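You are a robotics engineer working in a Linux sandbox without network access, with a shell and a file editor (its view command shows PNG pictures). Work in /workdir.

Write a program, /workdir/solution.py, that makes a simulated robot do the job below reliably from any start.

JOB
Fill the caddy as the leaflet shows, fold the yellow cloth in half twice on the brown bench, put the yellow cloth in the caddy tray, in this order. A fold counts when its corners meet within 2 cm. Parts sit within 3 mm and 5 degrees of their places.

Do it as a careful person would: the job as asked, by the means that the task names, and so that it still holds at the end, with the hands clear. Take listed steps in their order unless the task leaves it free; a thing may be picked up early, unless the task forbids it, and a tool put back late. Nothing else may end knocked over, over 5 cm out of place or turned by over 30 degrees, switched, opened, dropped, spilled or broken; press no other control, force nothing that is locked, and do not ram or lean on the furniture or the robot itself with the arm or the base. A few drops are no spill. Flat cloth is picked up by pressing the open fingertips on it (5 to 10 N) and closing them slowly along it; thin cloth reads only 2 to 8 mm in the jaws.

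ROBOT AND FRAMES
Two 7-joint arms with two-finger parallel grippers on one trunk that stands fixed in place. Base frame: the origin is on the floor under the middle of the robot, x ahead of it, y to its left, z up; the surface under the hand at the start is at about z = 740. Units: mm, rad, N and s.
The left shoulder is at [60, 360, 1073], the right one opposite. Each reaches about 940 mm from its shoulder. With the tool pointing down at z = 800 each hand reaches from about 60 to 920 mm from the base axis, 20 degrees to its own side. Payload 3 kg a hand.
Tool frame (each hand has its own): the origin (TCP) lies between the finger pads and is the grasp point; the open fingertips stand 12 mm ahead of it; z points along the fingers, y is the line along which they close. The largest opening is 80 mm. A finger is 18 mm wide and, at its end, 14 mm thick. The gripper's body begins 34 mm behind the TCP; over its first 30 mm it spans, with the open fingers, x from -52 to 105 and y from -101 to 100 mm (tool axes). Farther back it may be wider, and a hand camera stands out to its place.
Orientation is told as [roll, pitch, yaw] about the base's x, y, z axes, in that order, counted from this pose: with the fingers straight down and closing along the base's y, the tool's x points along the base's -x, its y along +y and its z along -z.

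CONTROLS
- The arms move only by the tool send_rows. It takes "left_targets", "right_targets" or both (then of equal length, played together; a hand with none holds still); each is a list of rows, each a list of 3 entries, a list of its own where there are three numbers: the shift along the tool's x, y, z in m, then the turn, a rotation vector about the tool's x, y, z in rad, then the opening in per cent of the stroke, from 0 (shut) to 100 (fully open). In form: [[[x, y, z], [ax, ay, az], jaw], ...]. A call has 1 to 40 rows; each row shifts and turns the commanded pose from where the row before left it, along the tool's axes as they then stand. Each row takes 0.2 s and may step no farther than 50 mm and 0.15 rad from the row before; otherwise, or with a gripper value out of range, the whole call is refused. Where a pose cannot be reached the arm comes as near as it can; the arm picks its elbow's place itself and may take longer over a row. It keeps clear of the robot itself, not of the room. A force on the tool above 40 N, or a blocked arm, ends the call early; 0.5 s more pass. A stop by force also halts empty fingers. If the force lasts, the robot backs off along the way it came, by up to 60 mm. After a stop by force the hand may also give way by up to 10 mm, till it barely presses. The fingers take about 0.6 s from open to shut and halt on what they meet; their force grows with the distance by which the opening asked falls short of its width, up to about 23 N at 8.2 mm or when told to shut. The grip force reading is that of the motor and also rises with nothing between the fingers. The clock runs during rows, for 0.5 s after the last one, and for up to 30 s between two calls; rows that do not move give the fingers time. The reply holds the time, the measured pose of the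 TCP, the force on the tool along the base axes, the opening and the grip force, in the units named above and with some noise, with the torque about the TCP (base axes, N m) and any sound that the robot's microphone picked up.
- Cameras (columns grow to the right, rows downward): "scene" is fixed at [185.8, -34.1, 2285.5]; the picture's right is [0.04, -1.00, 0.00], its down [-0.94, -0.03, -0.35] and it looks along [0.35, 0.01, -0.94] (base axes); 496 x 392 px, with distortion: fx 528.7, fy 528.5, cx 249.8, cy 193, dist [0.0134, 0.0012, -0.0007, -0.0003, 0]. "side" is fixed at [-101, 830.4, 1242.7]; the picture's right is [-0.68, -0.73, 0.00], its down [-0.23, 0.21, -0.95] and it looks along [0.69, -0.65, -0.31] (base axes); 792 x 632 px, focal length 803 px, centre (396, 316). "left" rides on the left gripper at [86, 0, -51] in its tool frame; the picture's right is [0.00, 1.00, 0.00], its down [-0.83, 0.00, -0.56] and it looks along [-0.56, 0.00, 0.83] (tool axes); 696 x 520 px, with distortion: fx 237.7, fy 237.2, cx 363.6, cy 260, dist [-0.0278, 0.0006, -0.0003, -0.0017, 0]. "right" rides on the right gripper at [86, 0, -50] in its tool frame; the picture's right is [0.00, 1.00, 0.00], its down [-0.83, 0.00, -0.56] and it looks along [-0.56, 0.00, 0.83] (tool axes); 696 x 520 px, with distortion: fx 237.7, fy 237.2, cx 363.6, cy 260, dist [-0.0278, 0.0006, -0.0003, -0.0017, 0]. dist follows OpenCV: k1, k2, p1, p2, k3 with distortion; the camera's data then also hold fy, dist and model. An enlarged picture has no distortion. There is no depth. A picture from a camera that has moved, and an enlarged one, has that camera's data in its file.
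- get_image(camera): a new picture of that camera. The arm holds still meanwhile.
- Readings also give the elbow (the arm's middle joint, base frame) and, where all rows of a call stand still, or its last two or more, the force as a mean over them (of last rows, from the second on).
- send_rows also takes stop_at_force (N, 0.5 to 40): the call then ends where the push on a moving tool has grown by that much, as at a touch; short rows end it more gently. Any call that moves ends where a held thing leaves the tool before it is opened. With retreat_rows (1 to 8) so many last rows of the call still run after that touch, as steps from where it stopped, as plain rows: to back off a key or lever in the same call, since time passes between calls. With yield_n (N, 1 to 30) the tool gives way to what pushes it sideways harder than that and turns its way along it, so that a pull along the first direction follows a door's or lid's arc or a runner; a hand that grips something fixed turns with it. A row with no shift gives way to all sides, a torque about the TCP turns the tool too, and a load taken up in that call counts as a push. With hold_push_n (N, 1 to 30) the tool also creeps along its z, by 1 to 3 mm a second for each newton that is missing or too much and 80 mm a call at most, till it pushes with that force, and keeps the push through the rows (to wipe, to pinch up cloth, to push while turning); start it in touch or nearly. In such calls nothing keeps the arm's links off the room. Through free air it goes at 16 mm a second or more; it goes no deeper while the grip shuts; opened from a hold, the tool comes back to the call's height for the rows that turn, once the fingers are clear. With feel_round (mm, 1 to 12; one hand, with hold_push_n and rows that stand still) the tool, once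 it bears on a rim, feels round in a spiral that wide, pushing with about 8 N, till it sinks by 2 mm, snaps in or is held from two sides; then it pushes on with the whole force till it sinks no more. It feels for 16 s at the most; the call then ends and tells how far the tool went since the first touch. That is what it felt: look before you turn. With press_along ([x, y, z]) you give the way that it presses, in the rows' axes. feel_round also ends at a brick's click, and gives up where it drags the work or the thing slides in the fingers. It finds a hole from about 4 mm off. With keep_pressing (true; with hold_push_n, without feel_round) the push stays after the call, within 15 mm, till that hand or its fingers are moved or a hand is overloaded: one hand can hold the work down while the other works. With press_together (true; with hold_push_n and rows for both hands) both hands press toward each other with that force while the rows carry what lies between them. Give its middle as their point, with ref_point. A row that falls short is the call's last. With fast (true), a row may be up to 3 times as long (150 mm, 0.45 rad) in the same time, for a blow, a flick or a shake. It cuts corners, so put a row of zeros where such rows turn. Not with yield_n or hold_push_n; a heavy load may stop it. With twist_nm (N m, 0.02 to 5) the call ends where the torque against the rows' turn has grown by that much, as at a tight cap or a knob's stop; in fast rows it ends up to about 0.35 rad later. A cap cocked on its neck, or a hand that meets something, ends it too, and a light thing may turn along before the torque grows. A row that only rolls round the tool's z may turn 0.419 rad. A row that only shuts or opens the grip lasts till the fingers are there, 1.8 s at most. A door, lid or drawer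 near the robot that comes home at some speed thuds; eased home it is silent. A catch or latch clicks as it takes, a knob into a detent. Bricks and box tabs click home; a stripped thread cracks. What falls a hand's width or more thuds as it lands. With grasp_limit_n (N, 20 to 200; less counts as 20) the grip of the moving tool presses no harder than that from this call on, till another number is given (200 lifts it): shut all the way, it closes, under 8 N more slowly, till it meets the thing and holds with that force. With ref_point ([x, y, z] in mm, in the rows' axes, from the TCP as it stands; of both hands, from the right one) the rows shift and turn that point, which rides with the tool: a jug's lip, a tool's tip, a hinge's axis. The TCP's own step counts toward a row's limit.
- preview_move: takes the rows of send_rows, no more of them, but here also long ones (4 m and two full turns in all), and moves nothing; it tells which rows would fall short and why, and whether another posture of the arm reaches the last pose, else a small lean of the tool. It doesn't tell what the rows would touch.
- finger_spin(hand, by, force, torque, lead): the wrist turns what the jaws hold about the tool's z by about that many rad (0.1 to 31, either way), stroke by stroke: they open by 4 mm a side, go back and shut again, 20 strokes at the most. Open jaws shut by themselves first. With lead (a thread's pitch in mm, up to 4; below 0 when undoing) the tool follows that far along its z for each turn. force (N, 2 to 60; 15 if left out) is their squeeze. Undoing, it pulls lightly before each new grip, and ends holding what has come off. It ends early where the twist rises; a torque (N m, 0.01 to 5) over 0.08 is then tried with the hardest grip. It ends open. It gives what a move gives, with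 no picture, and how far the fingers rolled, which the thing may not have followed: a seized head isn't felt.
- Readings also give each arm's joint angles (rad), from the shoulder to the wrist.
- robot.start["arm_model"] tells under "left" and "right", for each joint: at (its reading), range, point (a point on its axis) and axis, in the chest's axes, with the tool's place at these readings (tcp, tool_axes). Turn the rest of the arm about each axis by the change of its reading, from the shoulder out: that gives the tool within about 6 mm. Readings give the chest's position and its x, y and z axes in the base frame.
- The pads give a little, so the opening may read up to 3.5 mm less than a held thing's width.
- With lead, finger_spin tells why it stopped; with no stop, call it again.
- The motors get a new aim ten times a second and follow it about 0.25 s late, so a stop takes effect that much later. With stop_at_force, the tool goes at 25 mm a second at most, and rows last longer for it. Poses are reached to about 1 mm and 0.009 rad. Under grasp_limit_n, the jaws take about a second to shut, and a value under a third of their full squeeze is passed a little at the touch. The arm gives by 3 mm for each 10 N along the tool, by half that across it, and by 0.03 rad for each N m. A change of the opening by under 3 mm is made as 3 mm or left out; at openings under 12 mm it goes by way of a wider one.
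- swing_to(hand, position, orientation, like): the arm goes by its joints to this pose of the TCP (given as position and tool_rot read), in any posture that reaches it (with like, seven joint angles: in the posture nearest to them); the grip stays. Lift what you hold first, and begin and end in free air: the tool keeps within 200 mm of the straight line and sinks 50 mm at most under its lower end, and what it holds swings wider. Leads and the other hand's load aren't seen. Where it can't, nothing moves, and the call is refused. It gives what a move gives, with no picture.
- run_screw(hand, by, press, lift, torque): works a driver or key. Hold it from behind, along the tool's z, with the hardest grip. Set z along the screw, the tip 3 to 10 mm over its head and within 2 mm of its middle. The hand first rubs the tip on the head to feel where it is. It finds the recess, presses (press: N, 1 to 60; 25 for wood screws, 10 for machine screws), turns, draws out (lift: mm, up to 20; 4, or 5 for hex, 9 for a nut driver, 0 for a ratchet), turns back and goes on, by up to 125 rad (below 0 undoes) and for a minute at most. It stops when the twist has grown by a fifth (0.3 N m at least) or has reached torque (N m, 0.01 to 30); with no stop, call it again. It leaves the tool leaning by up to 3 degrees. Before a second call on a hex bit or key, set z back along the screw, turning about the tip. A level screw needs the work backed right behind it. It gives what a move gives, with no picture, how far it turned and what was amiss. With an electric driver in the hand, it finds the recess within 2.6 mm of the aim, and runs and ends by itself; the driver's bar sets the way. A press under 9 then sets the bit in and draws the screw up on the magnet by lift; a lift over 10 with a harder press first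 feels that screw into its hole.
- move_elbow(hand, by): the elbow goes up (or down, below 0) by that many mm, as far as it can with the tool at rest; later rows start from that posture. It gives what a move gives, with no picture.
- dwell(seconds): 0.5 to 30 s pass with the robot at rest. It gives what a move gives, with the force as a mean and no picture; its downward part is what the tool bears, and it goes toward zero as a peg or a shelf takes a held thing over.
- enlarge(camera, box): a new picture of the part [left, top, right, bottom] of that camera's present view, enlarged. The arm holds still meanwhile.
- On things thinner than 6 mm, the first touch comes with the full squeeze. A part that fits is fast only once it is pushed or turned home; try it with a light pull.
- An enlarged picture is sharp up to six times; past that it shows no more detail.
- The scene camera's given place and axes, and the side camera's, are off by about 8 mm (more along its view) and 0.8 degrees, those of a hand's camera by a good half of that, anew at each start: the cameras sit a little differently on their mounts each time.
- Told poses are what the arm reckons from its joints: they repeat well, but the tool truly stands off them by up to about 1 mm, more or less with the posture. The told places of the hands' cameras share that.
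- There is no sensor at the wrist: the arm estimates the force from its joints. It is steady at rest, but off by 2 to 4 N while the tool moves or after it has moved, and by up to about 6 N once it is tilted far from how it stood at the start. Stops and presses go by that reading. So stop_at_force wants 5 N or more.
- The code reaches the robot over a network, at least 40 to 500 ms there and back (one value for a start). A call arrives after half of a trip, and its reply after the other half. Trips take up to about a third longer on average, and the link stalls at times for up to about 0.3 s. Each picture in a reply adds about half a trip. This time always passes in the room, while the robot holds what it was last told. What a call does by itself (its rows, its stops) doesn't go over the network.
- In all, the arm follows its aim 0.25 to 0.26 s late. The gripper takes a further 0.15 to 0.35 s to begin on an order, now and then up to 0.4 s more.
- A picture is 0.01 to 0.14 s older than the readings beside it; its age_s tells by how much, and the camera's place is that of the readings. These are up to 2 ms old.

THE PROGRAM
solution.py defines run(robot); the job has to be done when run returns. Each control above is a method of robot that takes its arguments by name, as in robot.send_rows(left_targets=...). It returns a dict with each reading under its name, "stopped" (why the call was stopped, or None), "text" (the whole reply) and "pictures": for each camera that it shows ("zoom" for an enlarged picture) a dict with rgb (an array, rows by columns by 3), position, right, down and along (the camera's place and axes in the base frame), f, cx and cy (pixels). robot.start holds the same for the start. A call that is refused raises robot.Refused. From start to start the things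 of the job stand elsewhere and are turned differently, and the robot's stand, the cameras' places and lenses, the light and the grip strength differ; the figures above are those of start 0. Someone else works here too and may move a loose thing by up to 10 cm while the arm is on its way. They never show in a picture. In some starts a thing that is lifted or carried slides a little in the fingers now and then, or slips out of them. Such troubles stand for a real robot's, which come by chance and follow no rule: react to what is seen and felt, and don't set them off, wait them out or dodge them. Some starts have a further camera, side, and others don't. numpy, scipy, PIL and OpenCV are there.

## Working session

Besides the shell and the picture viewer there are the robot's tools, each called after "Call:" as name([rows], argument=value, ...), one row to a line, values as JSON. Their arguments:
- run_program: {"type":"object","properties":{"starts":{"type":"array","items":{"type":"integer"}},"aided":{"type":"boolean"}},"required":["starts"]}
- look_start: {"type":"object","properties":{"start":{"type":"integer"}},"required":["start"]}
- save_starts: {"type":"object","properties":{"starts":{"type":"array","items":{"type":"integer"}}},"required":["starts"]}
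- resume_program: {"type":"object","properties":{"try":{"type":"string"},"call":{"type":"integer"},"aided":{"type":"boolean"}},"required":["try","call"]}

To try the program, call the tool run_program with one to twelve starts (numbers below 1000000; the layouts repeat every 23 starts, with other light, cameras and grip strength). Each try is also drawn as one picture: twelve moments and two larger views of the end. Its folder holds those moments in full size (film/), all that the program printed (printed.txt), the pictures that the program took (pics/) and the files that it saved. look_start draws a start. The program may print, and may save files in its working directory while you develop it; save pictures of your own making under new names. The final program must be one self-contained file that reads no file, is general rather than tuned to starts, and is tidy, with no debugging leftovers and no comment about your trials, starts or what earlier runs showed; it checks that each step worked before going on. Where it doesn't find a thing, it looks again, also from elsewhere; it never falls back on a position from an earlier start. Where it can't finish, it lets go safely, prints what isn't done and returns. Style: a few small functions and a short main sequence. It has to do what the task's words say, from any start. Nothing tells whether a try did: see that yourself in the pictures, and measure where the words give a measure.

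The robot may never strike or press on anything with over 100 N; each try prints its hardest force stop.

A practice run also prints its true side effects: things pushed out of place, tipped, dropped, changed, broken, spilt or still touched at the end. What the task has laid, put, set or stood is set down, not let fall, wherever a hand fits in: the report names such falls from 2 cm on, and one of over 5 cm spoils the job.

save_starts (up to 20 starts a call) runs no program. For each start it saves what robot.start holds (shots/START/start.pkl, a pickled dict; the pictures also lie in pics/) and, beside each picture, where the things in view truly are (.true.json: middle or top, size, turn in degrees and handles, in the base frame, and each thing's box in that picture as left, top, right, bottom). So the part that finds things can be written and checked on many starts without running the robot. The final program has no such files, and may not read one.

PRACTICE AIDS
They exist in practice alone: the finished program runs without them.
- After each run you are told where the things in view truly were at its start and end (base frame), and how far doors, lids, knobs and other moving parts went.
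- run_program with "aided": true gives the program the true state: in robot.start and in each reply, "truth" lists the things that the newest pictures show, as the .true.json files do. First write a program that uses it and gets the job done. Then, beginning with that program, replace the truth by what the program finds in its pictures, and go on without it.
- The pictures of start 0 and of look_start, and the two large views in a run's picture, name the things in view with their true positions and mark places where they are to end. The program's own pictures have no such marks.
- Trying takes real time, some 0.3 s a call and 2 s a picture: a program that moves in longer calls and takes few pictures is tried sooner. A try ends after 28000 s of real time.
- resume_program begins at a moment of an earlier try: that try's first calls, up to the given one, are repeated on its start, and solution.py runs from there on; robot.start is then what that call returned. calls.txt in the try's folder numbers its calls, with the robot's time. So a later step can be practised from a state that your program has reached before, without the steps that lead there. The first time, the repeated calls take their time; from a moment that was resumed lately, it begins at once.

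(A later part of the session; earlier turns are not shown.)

```bash
cd /workdir; cat dev/core.py
```

```text
from functools import cached_property
from itertools import islice, permutations

import cv2
import numpy as np
from scipy.ndimage import gaussian_filter1d, minimum_filter1d
from scipy.optimize import least_squares
from scipy.spatial.transform import Rotation

HANDS = ("left", "right")
SIDE = {"left": 1, "right": -1}
DOWN = np.diag([-1.0, 1.0, -1.0])
UP = np.array([0.0, 0.0, 1.0])
LEVEL = np.eye(3)
BENCH = 740.0


class Trouble(Exception):
    """A step could not be completed."""


# ---------------------------------------------------------------- geometry

def vec(*a):
    return np.array(a, float)


def at(xy, z):
    return vec(xy[0], xy[1], z)


def norm(v):
    return np.linalg.norm(v, axis=-1)


def unit(v):
    return v / (norm(v)[..., None] + 1e-12)


def turn(rotvec):
    return Rotation.from_rotvec(rotvec).as_matrix()


def circle(n):
    a = np.arange(n) * 2 * np.pi / n
    return np.column_stack([np.cos(a), np.sin(a), 0 * a])


def grid(xs, ys):
    return np.stack(np.meshgrid(xs, ys, [0.0], indexing="ij"), -1).reshape(-1, 3)


def square(span, step):
    return grid(*[np.arange(-span, span + step / 2, step)] * 2)


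def aim(yaw=0.0, tilt=0.0):
    """Tool axes with the fingers leaning forward by tilt, then turned about the vertical by yaw."""
    return turn(yaw * UP) @ turn([0, -tilt, 0]) @ DOWN


def yaw_of(hand, axes):
    """The tool's yaw, counted on the side to which this wrist can turn."""
    middle = -0.9 * SIDE[hand]
    return (np.arctan2(-axes[0, 1], axes[1, 1]) - middle + np.pi) % (2 * np.pi) - np.pi + middle


def shoulder(hand):
    return vec(60, 360 * SIDE[hand], 1073)


def bearing(hand, point):
    d = point[:2] - shoulder(hand)[:2]
    return np.arctan2(d[1], d[0])


def spare_reach(hand, point, axes):
    """How many mm the arm could still stretch at this pose."""
    d = point - 207 * axes[:, 2] - shoulder(hand)
    along = d @ axes[:, 2]
    return 715 - np.hypot(along, np.sqrt(d @ d - along ** 2) - 88)


def within_reach(hand, position, axes):
    """The pose, drawn toward the shoulder as far as the arm needs."""
    while spare_reach(hand, position, axes) < 25:
        position = position + 10 * unit(shoulder(hand) - position + [0, 0, -200]) * [1, 1, 0.1]
    return position, axes


# Balls (x, y, z, radius) that fill a hand and its wrist, in tool axes.
HAND_BALLS = vec((0, 0, -8, 22), *[(0, y, -66, 42) for y in (-66, -33, 0, 33, 66)], (60, 0, -75, 35), (100, 0, -75, 38),
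                 *[(0, 0, z, 58) for z in (-130, -180, -230)])


def room_between(one, another):
    """The distance between two hands, each given as (position, axes)."""
    a, b = (position + HAND_BALLS[:, :3] @ axes.T for position, axes in (one, another))
    return (norm(a[:, None] - b) - HAND_BALLS[:, 3] - HAND_BALLS[:, 3:]).min()


# ---------------------------------------------------------------- cameras

def sample(image, pixels):
    """Interpolated values of an image at pixels of any shape; zero outside it."""
    flat = pixels.reshape(-1, 2)
    padded = np.zeros((len(flat) // 1000 * 1000 + 1000, 2), np.float32)
    padded[:len(flat)] = flat
    out = cv2.remap(image, padded.reshape(-1, 1000, 2), None, cv2.INTER_LINEAR)
    return out.reshape((-1,) + image.shape[2:])[:len(flat)].reshape(pixels.shape[:-1] + image.shape[2:])


class View:
    """A picture with its camera model; mount is the correction of the camera's told place."""

    def __init__(self, picture, mount=np.zeros(6), hand=None, tool=None):
        self.picture, self.hand, self.tool = picture, hand, tool
        self.rgb = picture["rgb"]
        self.focal = vec(picture["f"], picture.get("fy", picture["f"]))
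        self.centre = vec(picture["cx"], picture["cy"])
        self.dist = np.asarray(picture.get("dist", np.zeros(5)), float)
        self.maps = {}
        self.remount(mount)

    def remount(self, mount):
        told = np.column_stack([self.picture[k] for k in ("right", "down", "along")])
        self.axes = told @ turn(mount[3:])
        self.eye = self.picture["position"] + told @ mount[:3]

    def pixels(self, points):
        c = (np.asarray(points, float) - self.eye) @ self.axes
        x, y = (np.clip(c[..., k] / np.maximum(c[..., 2], 1e-3), -2.2, 2.2) for k in (0, 1))
        k1, k2, p1, p2, k3 = self.dist
        s = x * x + y * y
        g = 1 + s * (k1 + s * (k2 + s * k3))
        u = x * g + 2 * p1 * x * y + p2 * (s + 2 * x * x)
        v = y * g + p1 * (s + 2 * y * y) + 2 * p2 * x * y
        return np.stack([u, v], -1) * self.focal + self.centre

    def rays(self, pixels):
        n = (np.asarray(pixels, float).reshape(-1, 1, 2) - self.centre) / self.focal
        n = cv2.undistortPoints(n, LEVEL, self.dist)[:, 0]
        return np.column_stack([n, np.ones(len(n))]) @ self.axes.T

    def on_level(self, pixels, z):
        d = self.rays(pixels)
        return self.eye + d * ((z - self.eye[2]) / d[:, 2])[:, None]

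    def shows(self, pixels):
        return sample(self.open, pixels) > 0.99

    @cached_property
    def open(self):
        """One where the view is not blocked by the hand's own fingers and body."""
        mask = np.ones(self.rgb.shape[:2], np.uint8)
        if self.tool:
            position, axes, gap = self.tool
            finger = [(x, gap / 2 + y, z) for x in (-12, 12) for y, z in ((-2, 15), (17, 15), (-2, -12), (8, -34), (42, -34))]
            body = [(x, y, z) for x, z in ((-40, -32), (22, -32), (22, -60)) for y in (-110, 110)]
            for part in (vec(*finger), vec(*finger) * [1, -1, 1], vec(*body)):
                cv2.fillConvexPoly(mask, cv2.convexHull(self.pixels(position + part @ axes.T).astype(np.int32)), 0)
        return mask.astype(np.float32)

    @cached_property
    def soft(self):
        return cv2.GaussianBlur(self.rgb.astype(np.float32), (0, 0), 0.7)

    @cached_property
    def tint(self):
        """Colours relative to the bench's: log ratios red/green and blue/green, and log brightness."""
        px = self.pixels(grid(np.arange(540, 1000, 8), np.arange(-320, 320, 8) + np.clip(self.eye[1], -200, 200)) + BENCH * UP)
        rgb = sample(self.soft, px[self.shows(px)]) + 1
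        warm = (rgb[:, 0] > 1.1 * rgb[:, 2]) & (rgb[:, 0] < 2 * rgb[:, 2])
        bench = np.median(rgb[warm], 0) if warm.sum() > 20 else vec(170, 140, 120)
        f = np.log((self.soft + 12) / (bench + 12))
        return np.stack([f[..., 0] - f[..., 1], f[..., 2] - f[..., 1], f.mean(-1)], -1).astype(np.float32)

    def edges(self, points, across, reach, brighter=False):
        """Finds the strongest edge within reach (mm) across each point.

        Returns which were found, and for these the normal of the plane through the eye and the edge, in camera axes."""
        pixel = norm(points - self.eye)[:, None] / self.focal[0]
        t = np.linspace(-1, 1, 61) * (reach + 3 * pixel)
        px = self.pixels(points[:, None] + t[..., None] * across[:, None])
        slope = np.gradient(np.sqrt(sample(self.soft, px)), axis=1) / ((t[:, 1:2] - t[:, :1]) / pixel)[..., None]
        strength = np.maximum(slope.sum(2), 0) / 1.7 if brighter else norm(slope)
        best = np.argmax(strength * (np.abs(t) <= reach + pixel), 1)[:, None]
        peak, where = np.take_along_axis(strength, best, 1), np.take_along_axis(t, best, 1)
        weight = np.maximum(strength - 0.6 * peak, 0) * (np.abs(t - where) < 2 * pixel) + 1e-9
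        ray = unit(points + across * ((t * weight).sum(1) / weight.sum(1))[:, None] - self.eye)
        found = (peak[:, 0] > 0.2) & self.shows(px[:, 10]) & self.shows(px[:, -11])
        return found, unit(across - ray * (across * ray).sum(1)[:, None])[found] @ self.axes

    def miss(self, points, planes):
        """How far (mm) the points lie off the planes that edges gave."""
        return (((points - self.eye) @ self.axes) * planes).sum(1)


# ---------------------------------------------------------------- the robot

class Bot:
    """Absolute moves and calibrated views on top of the robot's controls."""

    def __init__(self, robot):
        self.robot = robot
        self.state = dict(robot.start)
        self.jaw = {h: min(80.0, self.gap(h)) for h in HANDS}
        self.mount = {h: np.zeros(6) for h in HANDS}
        self.first = {}
        for h in HANDS:
            picture = self.state["pictures"].get(h) or self.call("get_image", camera=h)["pictures"][h]
            self.first[h] = View(picture), self.pos(h), self.rot(h)

    def call(self, name, **args):
        reply = getattr(self.robot, name)(**args)
        self.state.update(reply)
        return reply

    def pos(self, hand):
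        return vec(*self.state[hand + "_position"])

    def rot(self, hand):
        return Rotation.from_euler("xyz", self.state[hand + "_tool_rot"]).as_matrix() @ DOWN

    def gap(self, hand):
        return self.state[hand + "_finger_gap"]

    def force(self, hand):
        return vec(*self.state[hand + "_ft_force"])

    def look(self, hand, points=None):
        """A picture of the hand's camera: whole, or enlarged to the given points."""
        if points is None:
            picture = self.call("get_image", camera=hand)["pictures"][hand]
        else:
            picture = self.call("enlarge", camera=hand, box=self.box_round(hand, points))["pictures"]["zoom"]
        return View(picture, self.mount[hand], hand, (self.pos(hand), self.rot(hand), self.gap(hand)))

    def box_round(self, hand, points):
        """The part of the hand camera's present view that holds the points, worked out from its first picture."""
        view, position, axes = self.first[hand]
        view.remount(self.mount[hand])
        size = vec(*view.rgb.shape[1::-1])
        px = np.clip(view.pixels(position + (points - self.pos(hand)) @ self.rot(hand) @ axes.T), 0, size)
        half = size / 2 * np.clip((np.ptp(px, axis=0) / size).max() * 1.1, 1 / 5, 0.9)
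        middle = np.clip((px.min(0) + px.max(0)) / 2, half, size - half)
        return [int(round(v)) for v in np.r_[middle - half, middle + half]]

    def rows(self, paths, step, spin):
        """Rows for {hand: [(position, axes, opening in mm), ...]}; None keeps a value."""
        now = {h: (self.pos(h), self.rot(h), self.jaw[h]) for h in paths}
        rows = {h: [] for h in paths}
        for k in range(max(map(len, paths.values()))):
            legs, n = {}, 1
            for h, path in paths.items():
                goal = path[min(k, len(path) - 1)]
                (p0, r0, _), now[h] = now[h], tuple(a if b is None else b for a, b in zip(now[h], goal))
                p, r, _ = now[h]
                yaw = yaw_of(h, r) - yaw_of(h, r0)
                lean = Rotation.from_matrix(r0.T @ turn(-yaw * UP) @ r).as_rotvec()
                legs[h] = p - p0, r0, yaw, lean
                n = max(n, int(np.ceil(max(norm(p - p0) / step, (abs(yaw) + norm(lean)) / spin))))
            for h, (shift, r0, yaw, lean) in legs.items():
                axes = [turn(yaw * t * UP) @ r0 @ turn(lean * t) for t in np.arange(n + 1) / n]
                rows[h] += [[(a.T @ shift / n / 1000).tolist(), Rotation.from_matrix(a.T @ b).as_rotvec().tolist(),
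                             float(now[h][2]) / 0.8] for a, b in zip(axes, axes[1:])]
        return rows

    def keeps_apart(self, rows):
        """Whether the rows leave room between the hands."""
        poses = {h: (self.pos(h), self.rot(h)) for h in HANDS}
        least = min(room_between(*poses.values()) - 2, 10)
        for step in zip(*rows.values()):
            for h, (shift, spin, _) in zip(rows, step):
                poses[h] = poses[h][0] + poses[h][1] @ shift * 1000, poses[h][1] @ turn(spin)
            if room_between(*poses.values()) < least:
                return False
        return True

    def reaches(self, paths):
        """Whether the hands could follow these paths."""
        rows = self.rows(paths, 120, 0.4)
        return self.keeps_apart(rows) and "every row is in reach" in self.robot.preview_move(
            **{h + "_targets": r[:40] for h, r in rows.items()})["text"]

    def play(self, rows, **options):
        if not self.keeps_apart(rows):
            raise Trouble("the hands would meet")
        for i in range(0, max(map(len, rows.values())), 40):
            part = {h: r[i:i + 40] for h, r in rows.items()}
            reply = self.call("send_rows", **{h + "_targets": r for h, r in part.items()}, **options)
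            self.jaw.update({h: r[-1][2] * 0.8 for h, r in part.items()})
            if reply["stopped"]:
                return reply["stopped"]

    def both(self, paths, step=45.0, spin=0.145, **options):
        """Moves the hands together; returns why the move was stopped, if it was."""
        return self.play(self.rows(paths, step, spin), **options)

    def move(self, hand, *path, **options):
        return self.both({hand: path}, **options)

    def grip(self, hand, opening, **options):
        return self.play({hand: [[[0, 0, 0], [0, 0, 0], opening / 0.8]]}, **options)

    def settle(self, hand, position, axes, within=0.4):
        """Corrects the remaining error of a pose."""
        for _ in range(3):
            if norm(self.pos(hand) - position) > within or norm((self.rot(hand) - axes).ravel()) > 0.012:
                self.move(hand, (position, axes, None), step=20)
```

```bash
cd /workdir; cat dev/cloth.py
```

```text
# ---------------------------------------------------------------- seeing the cloth

SIZE = 306.0
PINCH = 52.0
FRONT = 523.0


def ahead(heading):
    return turn(heading * UP)[:, 0]


def heading_of(left, right):
    """The direction that is forward for two hands at these points."""
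    return np.arctan2(right[0] - left[0], left[1] - right[1])


class Outline:
    """The cloth's outline on the bench, from one view: its rim in steps of 2 mm, and how deep points lie inside it."""

    def __init__(self, view, near, level=BENCH + 2, reach=400):
        self.eye, self.origin = view.eye, at(near, level) - vec(reach, reach, 0)
        ground = self.origin + grid(np.arange(2 * reach), np.arange(2 * reach))
        mask = (sample(yellow(view), view.pixels(ground)) > 0.5).astype(np.uint8).reshape(2 * reach, -1)
        contours = cv2.findContours(cv2.morphologyEx(mask, cv2.MORPH_OPEN, np.ones((2, 2))), cv2.RETR_EXTERNAL, cv2.CHAIN_APPROX_NONE)[0]
        contour = max(contours, key=cv2.contourArea, default=np.zeros((1, 1, 2), np.int32))
        self.area = cv2.contourArea(contour)
        if self.area < 5000:
            raise Trouble("the cloth was not seen")
        mask = cv2.drawContours(0 * mask, [contour], 0, 1, -1)
        self.inside = cv2.distanceTransform(mask, cv2.DIST_L2, 5)
        self.points = ground[mask.ravel() > 0][::37]
        self.middle = self.points.mean(0)
        rim = gaussian_filter1d(contour[:, 0, ::-1].astype(float), 1.5, axis=0, mode="wrap")
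        run = np.r_[0, np.cumsum(norm(np.diff(rim, axis=0)))]
        steps = np.arange(0, run[-1], 2)
        self.rim = self.origin + np.column_stack([np.interp(steps, run, rim[:, 0]), np.interp(steps, run, rim[:, 1]), 0 * steps])
        self.whole = view.shows(view.pixels(self.rim + 6 * unit(self.rim - self.middle))).all()

    def depth(self, points):
        return sample(self.inside, (points - self.origin)[..., 1::-1])

    def still_in(self, view):
        """Whether another view shows the cloth where it was, at one of the heights that it may have."""
        points = self.points[self.depth(self.points) > 6]
        pixels = view.pixels(points + np.linspace(0, 0.15, 4)[:, None, None] * (self.eye - points))
        found = sample(yellow(view), pixels).max(0)[view.shows(pixels).all(0)]
        log("still", found.mean(), len(found))
        return found.sum() >= 0.92 * len(found)

    def angles(self, chord):
        """The inner angle (degrees) at each point of the rim, between chords of this length."""
        a, b = (unit(np.roll(self.rim, k * chord // 2, 0) - self.rim) for k in (-1, 1))
        return np.degrees(np.arccos(np.clip((a * b).sum(1), -1, 1))) + 180 * (self.depth(self.rim + 5 * unit(a + b)) < 1)

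    def tips(self):
        """The places where the rim turns sharply outward, each with its likeness to a free corner."""
        near, far = self.angles(20), self.angles(44)
        sharp = np.flatnonzero((near < 148) & (near == minimum_filter1d(near, 25, mode="wrap")))
        return [(self.rim[i], np.exp(-((near[i] - 94) / 22) ** 2 - ((far[i] - 92) / 22) ** 2)) for i in sharp]

    def corners(self, heading):
        """Near left, near right, far right and far left corner, as seen along the heading."""
        return vec(*[self.rim[(self.rim @ ahead(heading + k * np.pi / 4)).argmax()] for k in (3, -3, -1, 1)])

    def oblong(self, heading, widths, lengths):
        """Whether it is four-sided, with its sides across and along the heading within these ranges."""
        c = self.corners(heading)
        sides = norm(c - np.roll(c, -1, 0))
        fill = self.area / (norm(np.cross(c[0] - c[2], c[1] - c[3])) / 2)
        log("oblong", sides, round(fill, 3))
        return all(a < side < b for side, (a, b) in zip(sides, [widths, lengths] * 2)) and 0.95 < fill < 1.1

    def spot_near(self, point, heading, turns=(0.0,)):
        """The place nearest to the point, and the closing direction, at which both open fingertips stand on the cloth."""
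        spots, best = point + square(81, 1.5), (1000.0, point, heading)
        for closing in heading + vec(*turns):
            pads = spots[:, None] + (PINCH / 2 + 7) * vec(-1, 0, 1)[:, None] * ahead(closing)
            fits = (self.depth(pads) > 7).all(1) & (pads[..., 0] > FRONT + 6).all(1)
            cost = norm(spots - point) + 16 * abs(closing - heading) + 1000 * ~fits
            best = min(best, (cost.min(), spots[cost.argmin()], closing), key=lambda b: b[0])
        return best[1:]


def opening_grips(cloth, held):
    """Grips {hand: (place, closing direction)} by which to open the cloth out, the most promising first.

    A heap is best taken by its two ends, anything wider by the free corners of a long edge; held is where the hands last let go."""
    heap = cloth.area < 0.33 * SIZE ** 2
    pairs = []
    for (a, a_free), (b, b_free) in permutations(cloth.tips(), 2):
        heading, length = heading_of(a, b), norm(a - b)
        beside = (cloth.points - a) @ ahead(heading)
        outside = min((beside > 0).mean(), (beside < 0).mean())
        again = sum(min((norm(p[:2] - h[:2]) for h in held), default=100) < 75 for p in (a, b))
        merit = (length + 0.5 * norm(vec(a, b) - cloth.middle).sum()) / SIZE + 0.25 * (a_free + b_free) - 0.15 * again ** 2 - 0.05 * abs(heading)
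        if abs(heading) < 1.85 and length > 170 and (heap or length < SIZE + 25):
            pairs.append((merit - (0 if heap else 3 * outside), heading, a, b))
    pairs.sort(key=lambda p: -p[0])
    for merit, heading, *tips in pairs[:5]:
        log("pair", round(merit, 2), tips[0][:2].round(), tips[1][:2].round())
        for turns in ([0, -30, 30, -60, 60, -90, 90], [0, -20, 20]) * int(merit > pairs[0][0] - 0.35):
            yield {h: cloth.spot_near(tip, heading, np.radians(turns)) for h, tip in zip(HANDS, tips)}


# ---------------------------------------------------------------- holding the cloth

def tool_at(tip, axes, opening=0.0):
    """The tool's pose with the lowest edge of its fingertips at the height of tip."""
    return tip - 12 * axes[:, 2] + (9 * abs(axes[2, 0]) + (opening / 2 + 14) * abs(axes[2, 1])) * UP, axes, opening


def cloth_axes(hand, closing, tilt, lean=0.0):
    """Tool axes that close in this direction, with the wrist tilted outward and leaning back."""
    return turn(-lean * ahead(closing + np.pi / 2)) @ aim(closing - SIDE[hand] * np.pi / 2, tilt)


def best_tilt(hand, scene, place, closing, liked=0.15, lean=0.0):
    """The tilt that suits a hand on the bench at this place, and by how many mm."""
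    balls = scene.fixtures()

    def spare(tilt):
        pose = tool_at(at(place, BENCH + 2), cloth_axes(hand, closing, tilt, lean))[:2]
        return min(spare_reach(hand, *pose), clearance(*pose, HULL, balls), 18)

    tilt = max(np.arange(-0.6, 0.39, 0.05), key=lambda t: spare(t) - 8 * abs(t - liked))
    return tilt, spare(tilt)


def paths(poses):
    return {h: [pose[h] for pose in poses] for h in poses[0]}


def gaps(bot):
    return [round(bot.gap(h), 1) for h in HANDS]


def holds_cloth(bot, hand):
    return bot.jaw[hand] == 0 and bot.gap(hand) > 0.8


def follow(bot, poses, **options):
    """Moves through poses {hand: (position, axes, opening)}, and checks that the hands arrive and keep what they held."""
    holding = [h for h in poses[0] if holds_cloth(bot, h) and poses[-1][h][2] == 0]
    stopped = bot.both(paths(poses), **options)
    if not all(holds_cloth(bot, h) for h in holding):
        raise Trouble("the cloth slipped out")
    if "stop_at_force" not in options and max(norm(bot.pos(h) - pose[0]) for h, pose in poses[-1].items()) > 12:
        log("SHORT", {h: (bot.pos(h), pose[0]) for h, pose in poses[-1].items()}, re.findall(r"\(row.*", bot.state["text"]))
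        raise Trouble(f"a hand did not get there: {stopped}")


def raised(bot, height):
    return {h: (at(bot.pos(h), max(bot.pos(h)[2], BENCH + height)), None, bot.jaw[h]) for h in HANDS}


def withdraw(bot, hand):
    """Takes a hand up and away to its side, turning it only when it is clear of the other."""
    up = at(bot.pos(hand), max(bot.pos(hand)[2], BENCH + 150))
    away = up + 130 * unit(at(parked(hand)[0] - up, 0))
    if norm(up - parked(hand)[0]) > 20:
        path = [(up, None, max(bot.jaw[hand], 26)), (away, None, None), parked(hand)]
        bot.move(hand, *path)
        if norm(bot.pos(hand) - parked(hand)[0]) > 20:
            bot.move(other(hand), (bot.pos(other(hand)) + 170 * UP, None, None))
            follow(bot, [{hand: pose} for pose in path[1:]])


def press(bot, hands, openings):
    """Runs the fingers through the openings while their tips press on the cloth."""
    for part in (openings, openings[-1:]):
        if not bot.play({h: [[[0, 0, 0], [0, 0, 0], opening / 0.8] for opening in part] for h in hands}, hold_push_n=10):
            break


def pinch(bot, cloth, over, width=PINCH):
    """Pinches up the cloth where it was seen; over gives the hands' poses at a height above their places."""
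    if not cloth.still_in(bot.look(next(iter(over(0))))):
        raise Trouble("the cloth has been moved")
    follow(bot, [over(12)] * 2, step=30)
    press(bot, over(0), [width] * 4 + list(np.linspace(width, 0, int(width / 6.5))))
    log("shut", gaps(bot), [round(bot.pos(h)[2] - pose[0][2], 1) for h, pose in over(0).items()])
    bot.both(paths([over(z, 0) for z in (8, 20, 20)]))
    log("pinched", gaps(bot), trc(bot))
    if not all(holds_cloth(bot, h) for h in over(0)):
        bot.both(paths([over(8, 0), over(8), over(8), over(130)]))
        raise Trouble("the pinch did not take")


class Hold:
    """Both hands on the cloth, side by side: where they are, and the moves that keep them so."""

    def __init__(self, bot, scene, grips, drop, width, more_tilt):
        self.bot, self.scene, self.grips, self.width, self.hang = bot, scene, grips, width, drop - width / 2
        left, right = (grips[h][0] for h in HANDS)
        self.middle, self.heading, self.span = (left + right) / 2, heading_of(left, right), norm(left - right) - 2
        near = HANDS[int(self.heading < 0)]
        liked = {h: 0.15 + more_tilt + 0.25 * abs(np.sin(self.heading)) * (h == near) for h in HANDS}
        tilts, spares = zip(*[best_tilt(h, scene, *grips[h], liked[h]) for h in HANDS])
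        self.tilt = dict(zip(HANDS, tilts))
        self.approach = [self.over(150), self.over(130), self.over(130)]
        self.approach[0][near] = self.approach[0][near][0] + 110 * SIDE[near] * ahead(self.heading + np.pi / 2), *self.approach[0][near][1:]
        self.front = scene.lane(FRONT + 70, max(self.span, 290))
        self.lift = [self.pose(self.middle + t * (self.front - self.middle), (1 - t) * self.heading, max(t * self.hang, min(self.hang, 130)) + 40)
                     for t in np.linspace(0, 1, 7)]
        self.possible = min(spares) > 0 and bot.reaches(paths(self.approach + [self.over(0)] + self.lift))
        log("hold", {h: (g[0][:2].round(), round(np.degrees(g[1]))) for h, g in grips.items()}, np.round(tilts, 2), np.round(spares), self.possible)

    def over(self, height, opening=None):
        opening = self.width if opening is None else opening
        return {h: tool_at(at(place, BENCH + height), cloth_axes(h, closing, self.tilt[h]), opening) for h, (place, closing) in self.grips.items()}

    def side(self, hand, middle, heading=0.0):
        return middle + SIDE[hand] * self.span / 2 * ahead(heading + np.pi / 2)

    def pose(self, middle, heading, height, lean=0.0, opening=0.0):
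        return {h: tool_at(at(self.side(h, middle, heading), BENCH + height), cloth_axes(h, heading, self.tilt[h], lean), opening) for h in HANDS}

    def take(self, cloth, **pace):
        """Pinches the cloth up, lifts it and brings it round to the front of the bench."""
        log("AT", *[f"{g[0][0]:.0f} {g[0][1]:.0f} {np.cos(g[1]):.2f} {np.sin(g[1]):.2f}" for g in self.grips.values()])
        follow(self.bot, self.approach)
        pinch(self.bot, cloth, self.over, self.width)
        follow(self.bot, self.lift, **pace)

    def stretch(self):
        """Draws the hands apart till the cloth between them is taut."""
        self.span, self.tilt = 410.0, dict.fromkeys(HANDS, 0.2)
        follow(self.bot, [self.pose(self.front, 0, self.hang + 40)], step=2.5, stop_at_force=6)
        self.span = norm(np.subtract(*[self.bot.pos(h) + 12 * self.bot.rot(h)[:, 2] for h in HANDS])) - 7
        self.front = self.scene.lane(FRONT + 70, self.span)
        log("stretched", round(self.span), gaps(self.bot), trc(self.bot))

    def lay(self, margin, layers, **pace):
        """Draws the hanging cloth over the bench's front edge and the margin beyond, and lets go.

        The opened fingers stroke the pleat that they held down flat."""
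        hang, lean = self.hang, self.hang / 1100
        front, late, end, stroke = (vec(FRONT + x, self.front[1], 0) for x in (
            -40, hang * 2 / 3 + margin, hang + margin, hang + margin + self.width / 2 + 16))
        self.tilt = {h: best_tilt(h, self.scene, self.side(h, stroke), 0, self.tilt[h], lean)[0] for h in HANDS}
        follow(self.bot, [self.pose(front, 0, hang + 40)], **pace)
        log("hang", gaps(self.bot), np.round(list(self.tilt.values()), 2), trc(self.bot))
        follow(self.bot, [self.pose(front, 0, hang / 2), self.pose(late, 0, 10 + hang / 9, lean / 2), self.pose(end, 0, 8 + 1.5 * layers, lean)], **pace)
        log("laid", gaps(self.bot), trc(self.bot))
        self.bot.both({h: [(None, None, 26)] for h in HANDS})
        self.bot.both(paths([self.pose(stroke, 0, 5 + 2.2 * layers, lean, 26)]), step=14)
        follow(self.bot, [raised(self.bot, 140)])
        return [self.side(h, end + [25, 0, 0]) for h in HANDS]


def find_hold(bot, scene, choices, drop, width):
    """A hold with the first of these grips that both hands can take, or None.

    width is what the fingers pinch up, and drop how much cloth there is below the grips."""
    holds = (Hold(bot, scene, grips, drop, width, more_tilt) for grips in choices for more_tilt in (0.0, 0.2))
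    return next((hold for hold in holds if hold.possible), None)


# ---------------------------------------------------------------- opening out and folding

def see_cloth(bot, scene, near):
    """The cloth's outline from above; the left hand looks where it is expected, then round about."""
    withdraw(bot, "right")
    for around in (None, None, 0, None, 300, None, -300, None):
        place = near if around is None else scene.lane(700) + [0, around, 0]
        follow(bot, [{"left": raised(bot, 140)["left"]}] + [{"left": viewpoint("left", place - [30, 0, 0], 0.0, 1080)}] * 2)
        try:
            cloth = Outline(bot.look("left"), place)
            near = cloth.middle
            if norm(near[:2] - place[:2]) < 150:
                cloth = Outline(bot.look("left", near + 1.15 * (cloth.rim - near)), near, reach=300)
                log("SEEN", round(cloth.area / SIZE ** 2, 2), cloth.whole, trc(bot))
                if cloth.whole:
                    return cloth
        except Trouble:
            pass
    raise Trouble("the cloth was not found")


def drag_out(bot, scene, hand):
    """Lifts the cloth with the one hand that holds it, and lays it out along the bench; returns where it let go."""
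    withdraw(bot, other(hand))
    stations = [bot.pos(hand)] + [scene.lane(x) + [0, y, z] for x, y, z in ((FRONT + 90, -190, 400), (FRONT + 130, 215, 30))]
    stations[0][2] = max(stations[0][2], BENCH + 300)
    poses = [{hand: (*within_reach(hand, place, aim(bearing(hand, place), 0.35)), 0)} for place in stations]
    follow(bot, [{hand: raised(bot, 120)[hand]}] + poses, step=30)
    bot.grip(hand, 60)
    return [bot.pos(hand)]


def shake_out(bot, scene, cloth, held):
    """Takes the cloth by the tip that lies farthest out, with the hand that reaches it best, and lays it anew."""
    for tip, _ in sorted(cloth.tips(), key=lambda t: -norm(t[0] - np.mean([cloth.middle, *held], 0)) - 40 * t[1]):
        inward = cloth.middle - tip
        place, closing = cloth.spot_near(tip, np.arctan2(inward[1], inward[0]), np.radians([0, -30, 30, -60, 60]))
        for hand in HANDS:
            across = bearing(hand, place) + SIDE[hand] * np.pi / 2
            closing = (closing - across + np.pi / 2) % np.pi - np.pi / 2 + across
            tilt, spare = best_tilt(hand, scene, place, closing)

            def over(height, opening=PINCH):
                return {hand: tool_at(at(place, BENCH + height), cloth_axes(hand, closing, tilt), opening)}

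            approach = [{other(hand): parked(other(hand)), **over(z)} for z in (150, 130, 0)]
            if spare > 0 and bot.reaches(paths(approach)):
                log("shake AT", f"{place[0]:.0f} {place[1]:.0f} {np.cos(closing):.2f} {np.sin(closing):.2f}")
                follow(bot, approach[:2])
                pinch(bot, cloth, over)
                return drag_out(bot, scene, hand)
    raise Trouble("the cloth is out of reach")


def open_out(bot, scene, cloth, held, stuck):
    """One step toward a flat cloth; returns where the hands let go."""
    hold = None if stuck else find_hold(bot, scene, opening_grips(cloth, held), SIZE, PINCH)
    if hold is None:
        return shake_out(bot, scene, cloth, held)
    hold.take(cloth, step=35)
    hold.stretch()
    return hold.lay(-30, 1, step=24)


def on_rim(cloth, points):
    return vec(*[cloth.rim[norm(cloth.rim - point).argmin()] for point in points])


def first_fold(bot, scene, cloth):
    """Lifts the cloth by its middle line, so that the halves hang together, and lays them with their open edge just over the bench's."""
    near, far = cloth.corners(0)[:2], cloth.corners(0)[:1:-1]
    ends = on_rim(cloth, near + SIZE / 2 * unit(far - near))
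    grips = {h: (end, heading_of(*ends)) for h, end in zip(HANDS, ends + 14 * unit(ends[::-1] - ends))}
    hold = find_hold(bot, scene, [grips], SIZE / 2, PINCH)
    if hold is None:
        raise Trouble("the middle of the cloth is out of reach")
    hold.take(cloth, step=22, spin=0.1)
    return hold.lay(-7, 2, step=14)


def second_fold(bot, scene, cloth):
    """Folds the doubled cloth likewise, along the bench's edge.

    Pinching would slide the layers of the open edge apart, so the right hand takes that by its faces, where it overhangs."""
    corners = cloth.corners(0)
    closed, opened = on_rim(cloth, (corners[2:].mean(0), corners[:2].mean(0)))
    way = unit(closed - opened)
    pleat, clip = closed - 20 * way, opened + (FRONT - 3 - opened[0]) / way[0] * way
    hang = (SIZE - PINCH) / 2
    log("second", closed, opened)

    def left(x, y, z, opening=0.0):
        return tool_at(at(pleat, BENCH) + [x, y, z], cloth_axes("left", heading_of(pleat, clip), 0.15), opening)

    def right(x, y, z, opening=0.0, rolled=0.0):
        axes = turn([-rolled * np.pi / 2, 0, 0]) @ cloth_axes("right", 0, 0, np.radians(60 + 30 * min(1, 2 * rolled)))
        return at(clip, BENCH) + [x, y, z] - 12 * axes[:, 2], axes, opening

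    def laying(dy=0):
        return [{"left": left(31, y + dy, z), "right": right(32, y + dy + 17 * np.sin(rolled * np.pi / 2), z + 17 * np.cos(rolled * np.pi / 2) + 4 * rolled, 0, rolled)}
                for y, z, rolled in ((-120, hang + 8, 0), (-80, hang - 6, 0.15), (-40, hang - 25, 0.35), (-10, 66, 0.65), (20, 30, 0.95), (50, 14, 1))]

    follow(bot, [{"right": right(-90, -60, 110, 60)}])
    follow(bot, [{"left": left(0, 0, z, PINCH), "right": right(-45, 0, 8, 60)} for z in (130, 130)])
    for dy in (0, -110, -225, -300):
        rows = bot.rows(paths([{"left": left(0, dy, 0), "right": right(0, dy, 2)}] + laying(dy)), 120, 0.4)
        log(dy, bot.keeps_apart(rows), len(rows["left"]), bot.robot.preview_move(**{h + "_targets": r for h, r in rows.items()})["text"][:200])
    follow(bot, [{"right": right(0, 0, 2, 60)}] * 2, step=15)
    bot.move("right", *[(None, None, opening) for opening in (45, 30, 20, 10, 0)])
    bot.grip("right", 0)
    log("clip", gaps(bot), bot.force("right"), trc(bot))
    pinch(bot, cloth, lambda z, opening=PINCH: {"left": left(0, 0, z, opening)})
    follow(bot, [{"left": left(x - 1, y, z), "right": right(x, y, z + 17)} for x, y, z in ((0, 0, 30), (32, 0, hang + 30), (32, -130, hang + 30))], step=18)
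    bot.look("right")
    log("hang", gaps(bot), trc(bot))
    follow(bot, laying(), step=12)
    bot.look("right")
    log("laid", gaps(bot), trc(bot))
    bot.both({"left": [(None, None, 26)], "right": [(None, None, 14)]})
    bot.both({"left": [left(31, 92, 20, 26), left(31, 92, 140, 26)], "right": [right(-30, 67, 18, 14, 1), right(-60, 67, 140, 14, 0.5)]}, step=14)
    bot.move("right", right(-90, -60, 160, 14))
    return []


def recover(bot, scene):
    """Lays down whatever cloth a hand still holds."""
    for hand in HANDS:
        if holds_cloth(bot, hand):
            try:
                return drag_out(bot, scene, hand)
            except Trouble as trouble:
                log("TROUBLE in recover", trouble)
    return []


STEPS = 25


def fold_cloth(bot, scene):
    """Opens the cloth out and folds it twice, looking after each step; returns its outline."""
    whole, half = (SIZE - 12, SIZE + 22), (SIZE / 2 - 30, SIZE / 2 + 12)
    folds, held, areas, near = 0, [], [], scene.cloth
    for _ in range(STEPS):
        cloth = see_cloth(bot, scene, near)
        near = scene.lane(680)
        try:
            if folds == 2 and cloth.oblong(0, half, half):
                return cloth
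            if folds and cloth.oblong(0, whole, half):
                folds, areas = 2, []
                held = second_fold(bot, scene, cloth)
            elif cloth.oblong(0, whole, (SIZE - 62, SIZE + 10)):
                folds, areas = 1, []
                held = first_fold(bot, scene, cloth)
            else:
                stuck = len(areas) > 2 and cloth.area < min(1.05 * areas[-3], 0.6 * SIZE ** 2)
                folds, areas = 0, [] if stuck else areas + [cloth.area]
                held = open_out(bot, scene, cloth, held, stuck)
        except Trouble as trouble:
            log("TROUBLE", trouble, gaps(bot), trc(bot))
            held = recover(bot, scene) or held
    raise Trouble("the cloth is not folded")
```

```bash
cd /workdir; cat dev/fill.py
```

```text
# ---------------------------------------------------------------- what is where

class Scene:
    """The last seen places: the parts' feet, the caddy, and points on the cloth and the leaflet."""

    def __init__(self):
        self.feet, self.seated = {}, []
        self.caddy, self.caddy_axes = None, LEVEL
        self.heap = self.leaflet = np.zeros((0, 3))

    @property
    def cloth(self):
        return np.median(self.heap, axis=0) if len(self.heap) else self.lane(700)

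    def lane(self, x, span=290):
        """Where the middle of two hands this far apart passes x, to the left of the caddy."""
        return vec(x, max(-145, self.caddy[1] + 245) + span / 2, BENCH)

    def hole(self, part):
        return self.caddy + self.caddy_axes @ part.hole

    def caddy_points(self):
        top = grid(np.linspace(-170, 170, 18), np.linspace(-125, 125, 14))
        return self.caddy + (top + 17 * UP * (top[:, :1] > -55)) @ self.caddy_axes.T

    def obstacles(self, without=None):
        """Balls (x, y, z, radius) that fill the standing parts and the clutter."""
        balls = [np.column_stack([foot + p.z[:, None] * UP, p.r]) for p, foot in self.feet.items() if p is not without]
        return np.vstack(balls + [as_balls(self.heap, -6), as_balls(self.leaflet, -6)])

    def fixtures(self):
        """Balls that fill all but the cloth."""
        parts = [np.column_stack([foot + p.z[:, None] * UP, p.r]) for p, foot in self.feet.items()]
        return np.vstack(parts + [as_balls(self.caddy_points(), 0), as_balls(self.leaflet, 0)])


def as_balls(points, radius):
    return np.column_stack([points, np.full(len(points), radius)])


def yellow(view):
    red, blue = view.tint[..., 0], view.tint[..., 1]
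    return ((blue + 0.5 * red < -0.14) & (-0.22 < red) & (red < 0.03 - 0.12 * blue)).astype(np.float32)


def find_clutter(views):
    """Points on the heaped cloth and on the leaning leaflet."""
    ground = grid(np.arange(530, 1100, 12), np.arange(-900, 900, 12)) + BENCH * UP
    heap, leaflet = [np.zeros((0, 3))], [np.zeros((0, 3))]
    for view in views:
        cloth = cv2.erode(yellow(view), np.ones((3, 3)))
        near = ground[norm((ground - view.eye)[:, :2]) < 420]
        heap += [near[sample(cloth, view.pixels(near + 25 * UP)) > 0.5] + h * UP for h in (20, 50)]
        white = cv2.erode((likeness(view, "white") > 0.3).astype(np.float32), np.ones((5, 5)))
        sheet = ground[(sample(white, view.pixels(ground)) > 0.5) & (ground[:, 0] > 880) & (np.abs(ground[:, 1] - view.eye[1]) < 350)]
        if len(sheet) > 20:
            leaflet.append(sheet + 1.5 * (sheet[:, :1] - np.percentile(sheet[:, 0], 3)) * UP)
    return np.vstack(heap), np.vstack(leaflet)


def viewpoint(hand, target, yaw, height, back=0.0):
    """A reachable pose from which the hand's camera has the target in the open part of its picture."""
    return *within_reach(hand, at(target, height) - back * turn(yaw * UP)[:, 0], aim(yaw)), 80


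def parked(hand):
    return vec(470, 540 * SIDE[hand], 1060), aim(), 80


def look_with_both(bot, poses):
    bot.both({h: [poses[h], poses[h]] for h in HANDS})
    return [bot.look(h) for h in HANDS]


def survey(bot, scene):
    """Finds the parts that are still loose, the caddy, and the clutter; looks from more places if need be."""
    loose = [p for p in PARTS if p not in scene.seated]
    views, found, caddy = [], {p: (None, -1.0) for p in loose}, (None, None, -1.0)
    for x, left, right, z in ((670, 380, -400, 1100), (600, 130, -200, 1130), (680, 560, -560, 1020), (720, 230, -170, 1000)):
        new = look_with_both(bot, {"left": (vec(x, left, z), aim(), 80), "right": (vec(x, right, z), aim(), 80)})
        views += new
        found = {p: max(found[p], scan_for(p, new), key=lambda f: f[1]) for p in loose}
        if loose:
            caddy = max(caddy, scan_for_caddy(new, loose), key=lambda c: c[2])
        if len(views) > 2 and caddy[2] > SEEN and all(score > SEEN + 0.1 for _, score in found.values()):
            break
    log("survey", len(views), {p.name: (f[0].round(), round(f[1], 2)) for p, f in found.items()}, caddy[0], caddy[2])
    if caddy[2] < SEEN:
        raise Trouble("the caddy was not found")
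    scene.caddy, scene.caddy_axes = caddy[:2]
    scene.feet = {p: at(scene.hole(p), SEAT) for p in scene.seated}
    scene.feet.update({p: foot for p, (foot, score) in found.items() if score > SEEN})
    scene.heap, scene.leaflet = find_clutter(views)
    return views


def align_caddy(scene, holes):
    """Fits the caddy's pose to measured holes {part: centre}."""
    seen, model = vec(*holes.values()), vec(*[p.hole for p in holes])
    if len(holes) > 1:
        a, b = model - model.mean(0), seen - seen.mean(0)
        scene.caddy_axes = turn(np.arctan2(np.cross(a, b)[:, 2].sum(), (a * b).sum()) * UP)
    scene.caddy = seen.mean(0) - scene.caddy_axes @ model.mean(0)


def calibrate_cameras(bot, scene, views):
    """Views the parts and the holes from several sides and corrects the hand cameras' told places."""
    targets = {"left": np.median(list(scene.feet.values()), axis=0), "right": np.mean([scene.hole(p) for p in PARTS], 0)}
    for turned, height, back in ((1.0, 0, 30), (0.0, -30, 0), (-1.1, 0, 30)):
        views = views + look_with_both(bot, {
            h: viewpoint(h, targets[h], turned * SIDE[h], height + (975 if h == "left" else 930), back - 40 * (h == "right")) for h in HANDS})
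    bot.mount, where = calibrate(views, {**scene.feet, **{HOLE[p]: scene.hole(p) for p in PARTS}})
    scene.feet = {p: where[p] for p in scene.feet}
    align_caddy(scene, {p: where[HOLE[p]] for p in PARTS})
    log("mount", bot.mount, scene.caddy, scene.caddy_axes[1, 0], {p.name: f.round(1) for p, f in scene.feet.items()})


# ---------------------------------------------------------------- choosing grips

# Boxes round the gripper's body, its camera and the wrist, in tool axes with y mirrored.
HULL = vec(((-52, 0, -110), (40, 103, -34)), ((40, 0, -110), (105, 26, -38)), ((100, 0, -115), (130, 26, -66)), ((-56, 0, -270), (56, 56, -100)))
TILTS = np.radians([0, 8, 15, 22, 28, 33, 37, 41, -12, -24, -34, -42])


def clearance(position, axes, boxes, balls):
    q = (balls[:, :3] - position) @ axes
    q[:, 1] = np.abs(q[:, 1])
    return (norm(np.maximum(np.maximum(boxes[:, :1] - q, q - boxes[:, 1:]), 0)) - balls[:, 3]).min(initial=100)


def best_yaw(hand, scene, part, foot, tilt, opening):
    """The yaw with the most room for holding the part at this foot and tilt, and its merit (about mm of room)."""
    position = foot + part.hold * UP
    balls, caddy = scene.obstacles(part), as_balls(scene.caddy_points(), 0)
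    balls, caddy = (b[norm(b[:, :3] - position) < 260] for b in (balls, caddy))
    y = opening / 2
    fingers = vec(((-10, 0, -14), (10, y + 15, 12)), ((-12, 0, -34), (12, y + 40, -10)))
    best = 0.0, -100.0
    for off in np.radians(np.arange(-90, 191, 10)):
        yaw = bearing(hand, position) - SIDE[hand] * off
        axes = aim(yaw, tilt)
        reach = spare_reach(hand, position, axes)
        if reach < 0 or abs(yaw + 0.9 * SIDE[hand]) > 3.0:
            continue
        camera = position + axes @ vec(105, 0, -38)
        room = min(clearance(position, axes, np.vstack([HULL, fingers]), balls), clearance(position, axes, HULL, caddy),
                   camera[2] - BENCH + 4 if camera[0] > 480 else 100, 30)
        merit = min(room, 9 + 0.25 * room) - 2.5 * abs(off) - 0.3 * max(0, 20 - reach) - 8 * abs(tilt) * abs(np.sin(off))
        best = max(best, (yaw, merit), key=lambda b: b[1])
    return best


def plan_carry(hand, scene, part, goal):
    """(merit, hand, tilt, yaw at the part, yaw at the goal) for carrying the part upright to the goal."""
    plans = [(-100.0, hand, 0, 0, 0)]
    for tilt in TILTS:
        there, merit = best_yaw(hand, scene, part, goal, tilt, part.width + 12)
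        if merit > plans[0][0]:
            here, merit_here = best_yaw(hand, scene, part, scene.feet[part], tilt, part.opening)
            plans.append((min(merit, merit_here) + 0.1 * max(merit, merit_here) - 7 * abs(tilt - 0.15), hand, tilt, here, there))
    return max(plans, key=lambda p: p[0])


def relay_spots(scene, part):
    """Free places on the bench that both hands reach, the best first."""
    spots = grid(np.arange(575, 760, 20), np.arange(-240, 260, 20)) + BENCH * UP
    things = np.vstack([scene.obstacles(part)[:, :3], scene.caddy_points()])
    room = norm((spots[:, None] - things)[..., :2]).min(1) - part.radius
    far = np.maximum(*[norm((spots - shoulder(h))[:, :2]) for h in HANDS])
    merit = np.minimum(room, 90) - 0.6 * np.maximum(far - 740, 0) - 0.02 * far - 1000 * (room < 25)
    return spots[np.argsort(-merit)[:13:4]]


def plan_step(scene, part):
    """The next carry for a part: into its hole, or to where the other hand can take it on."""
    seat = at(scene.hole(part), SEAT)
    direct = max((plan_carry(h, scene, part, seat) for h in HANDS), key=lambda p: p[0])
    if direct[0] > 5:
        return direct, seat
    relay = max(((plan_carry(h, scene, part, spot), spot) for spot in relay_spots(scene, part) for h in HANDS), key=lambda p: p[0][0])
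    plan, goal = (direct, seat) if direct[0] > 0 and (direct[0] > relay[0][0] - 3 or norm(relay[1] - scene.feet[part]) < 90) else relay
    if plan[0] < -15:
        raise Trouble(f"the {part.name} cannot be reached")
    return plan, goal


# ---------------------------------------------------------------- filling the caddy

CARRY = BENCH + 148


def other(hand):
    return HANDS[hand == "left"]


def go(bot, hand, *path):
    """Moves one hand along a path while the other one stays out of the way."""
    paths = {hand: path}
    if norm(bot.pos(other(hand)) - parked(other(hand))[0]) > 20:
        paths[other(hand)] = [parked(other(hand))]
    stopped = bot.both(paths)
    if stopped or norm(bot.pos(hand) - path[-1][0]) > 8:
        raise Trouble(f"the {hand} hand did not get there: {stopped}")


def refresh(scene, view):
    """Follows the loose parts that this view shows in a new place."""
    for part, foot in list(scene.feet.items()):
        if part not in scene.seated and view.shows(view.pixels(part.box(foot, margin=0))).mean() > 0.6:
            found, score = search(part, view, foot, 9, 3)
            if score < SEEN:
                found, score = search(part, view, foot, 120, 5)
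                if score > SEEN + 0.1:
                    log("MOVED", part.name, foot, found, score)
                    scene.feet[part] = search(part, view, found, 6)[0]


def spot(bot, scene, part, hand, closely):
    """Measures a standing part from where the hand is; None if it is no longer at its place."""
    view, foot = bot.look(hand), scene.feet[part]
    refresh(scene, view)
    found, score = search(part, view, foot, 12)
    log("spot", part.name, found, round(score, 2))
    if score < SEEN - 0.1 * closely or scene.feet[part] is not foot:
        if scene.feet[part] is foot:
            del scene.feet[part]
        return None
    scene.feet[part] = refine(part, view, found)
    return scene.feet[part]


def rise(bot, hand, z=BENCH + 190):
    if bot.pos(hand)[2] < z - 5:
        bot.move(hand, (at(bot.pos(hand), z), None, None))


def pick(bot, scene, part, hand, axes):
    """Grips a standing part, looking at it on the way down. Returns whether it is in the fingers."""
    planned = scene.feet[part]
    high = BENCH + 170 - 60 * min(axes[2, 0], 0)
    go(bot, hand, (at(bot.pos(hand), max(bot.pos(hand)[2], high)), None, None), *[(at(planned, high), axes, part.opening)] * 2)
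    for z in (BENCH + part.hold + 28, BENCH + part.hold, None):
        foot = spot(bot, scene, part, hand, z is None)
        if foot is None or norm(foot - planned) > 14:
            return False
        if z is None:
            break
        go(bot, hand, (at(foot, bot.pos(hand)[2]), axes, None), (at(foot, z + 5), axes, None), (at(foot, z), axes, None))
    bot.settle(hand, foot + part.hold * UP, axes, 1.5)
    bot.grip(hand, 0)
    log("gripped", bot.gap(hand), bot.pos(hand) - foot, bot.force(hand), tr(bot, part))
    return abs(bot.gap(hand) - part.width + 1) < 4


def in_tool(bot, hand, foot, axes):
    return bot.rot(hand).T @ (foot - bot.pos(hand)), bot.rot(hand).T @ axes


def in_base(bot, hand, held):
    return bot.pos(hand) + bot.rot(hand) @ held[0], bot.rot(hand) @ held[1]


def tool_pose(held, foot, axes):
    """The tool's pose that stands the held part upright at foot, with about the given axes."""
    axes = turn(np.cross(axes @ held[1][:, 2], UP)) @ axes
    return foot - axes @ held[0], axes, None


def follow_slide(bot, hand, part, held, view, also):
    """Measures how the part now sits in the fingers, in an enlarged view that includes the points also."""
    foot, axes = in_base(bot, hand, held)
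    slides = -np.arange(-6, 36, 1.5)[:, None] * axes[:, 2]
    best = None, None, -1.0
    for pitch in np.radians([0, -3, 3, -7, 7, -12, 12]):
        turned = axes @ turn([0, pitch, 0])
        place = foot + part.hold * (axes - turned)[:, 2]
        scores = part.scores(view, place, slides, turned) - 0.5 * abs(pitch)
        best = max(best, (place + slides[scores.argmax()], turned, scores.max()), key=lambda b: b[2])
    close = bot.look(hand, np.vstack([part.box(*best[:2], 4), also]))
    new = fit_pose(part, close, *best[:2], vec(2, 0.6, 4, 0.006, 0.02))
    log("slide", round(best[2], 2), axes.T @ (best[0] - foot), "->", axes.T @ (new[0] - foot), np.degrees(axes.T @ new[1][:, 2])[:2], new[0], tr(bot, part))
    return in_tool(bot, hand, *new), close


def find_hole(scene, part, view):
    """Updates the caddy's place from a view above the part's hole."""
    free, shifts = [p for p in PARTS if p not in scene.seated], square(12, 1.5)
    scores = sum(np.maximum(HOLE[p].scores(view, scene.hole(p), shifts), 0) for p in free)
    if scores.max() < 0.1 * len(free) + 0.05:
        scene.caddy = None
        raise Trouble("the caddy is no longer at its place")
    return free, scene.caddy + shifts[scores.argmax()]


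def lower(bot, hand, held, foot, axes, above):
    """Lowers the held part toward foot till it touches; returns how far above foot it stopped."""
    near = tool_pose(held, at(foot, above), axes)
    bot.move(hand, near, step=14)
    bot.settle(hand, *near[:2], 0.3)
    log("near", bot.pos(hand) - near[0])
    bot.move(hand, tool_pose(held, foot - 3 * UP, axes), step=5, stop_at_force=6)
    return in_base(bot, hand, held)[0][2] - foot[2]


def insert(bot, scene, part, hand, held, axes):
    """Lowers the held part into its hole; if it meets the rim, lifts it, looks and tries a little to one side."""
    for nudge in ((0, 0), (0, 0), (1.3, 0), (-1.3, 0), (0, 1.2), (0, -1.2), (2.6, 0), (-2.6, 0)):
        go(bot, hand, *[tool_pose(held, scene.hole(part) + (42 + k) * UP, axes) for k in (2, 0)])
        view = bot.look(hand)
        free, middle = find_hole(scene, part, view)
        held, close = follow_slide(bot, hand, part, held, view, scene.hole(part) + (part.bore + 6) * circle(8))
        middle, scene.caddy_axes = fit_caddy([view, close], free, middle, scene.caddy_axes)
        log("caddy", middle, middle - scene.caddy)
        scene.caddy = at(middle, BLOCK)
        seat = at(scene.hole(part), SEAT) + turn(yaw_of(hand, axes) * UP) @ at(nudge, 0)
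        short = lower(bot, hand, held, seat, axes, BLOCK + 12)
        log("INSERT", part.name, nudge, round(short, 1), bot.force(hand), tr(bot, part))
        if short < 5:
            return at(scene.hole(part), SEAT)
        rise(bot, hand, bot.pos(hand)[2] + 25)
    raise Trouble(f"the {part.name} does not go into its hole")


def stand(bot, part, hand, held, foot, axes):
    """Stands the held part on the bench."""
    for _ in range(3):
        go(bot, hand, *[tool_pose(held, foot + (42 + k) * UP, axes) for k in (2, 0)])
        held, _ = follow_slide(bot, hand, part, held, bot.look(hand), bot.pos(hand))
        short = lower(bot, hand, held, foot, axes, BENCH + 14)
        log("stand", round(short, 1), tr(bot, part))
        if short < 5:
            break
    return foot


def carry(bot, scene, part, plan, goal):
    """Takes a part to the goal: its hole, or a place on the bench."""
    _, hand, tilt, here, there = plan
    log("PLAN", part.name, np.round(plan[0], 1), hand, np.degrees(plan[2:]).round(), goal)
    if pick(bot, scene, part, hand, aim(here, tilt)):
        foot, upright = scene.feet.pop(part), turn(here * UP)
        view = bot.look(hand, part.box(foot))
        new = fit_pose(part, view, foot, upright, vec(3, 3, 0.7, 0.012, 0.008))
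        log("A", upright.T @ (new[0] - foot), np.degrees(upright.T @ new[1][:, 2])[:2], new[0], tr(bot, part))
        held, axes = in_tool(bot, hand, *new), aim(there, tilt)
        go(bot, hand, (at(bot.pos(hand), CARRY + part.hold), None, None), tool_pose(held, at(goal, CARRY), axes))
        if goal[2] == SEAT:
            scene.feet[part] = insert(bot, scene, part, hand, held, axes)
            scene.seated.append(part)
        else:
            scene.feet[part] = stand(bot, part, hand, held, goal, axes)
    bot.grip(hand, max(bot.jaw[hand], part.width + 12))
    rise(bot, hand)
    log("left", tr(bot, part))


def fill_caddy(bot, scene):
    calibrate_cameras(bot, scene, survey(bot, scene))
    for part in PARTS:
        for _ in range(6):
            if part not in scene.feet or scene.caddy is None:
                survey(bot, scene)
            if part in scene.feet:
                try:
                    carry(bot, scene, part, *plan_step(scene, part))
                except Trouble as trouble:
                    log("TROUBLE", trouble, bot.gap("left"), bot.gap("right"), tr(bot, part))
                    bot.call("dwell", seconds=2)
                    log("TROUBLE", tr(bot, part))
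                    for hand in HANDS:
                        bot.grip(hand, 80)
                        rise(bot, hand)
                    survey(bot, scene)
            if part in scene.seated or part not in scene.feet:
                break
```

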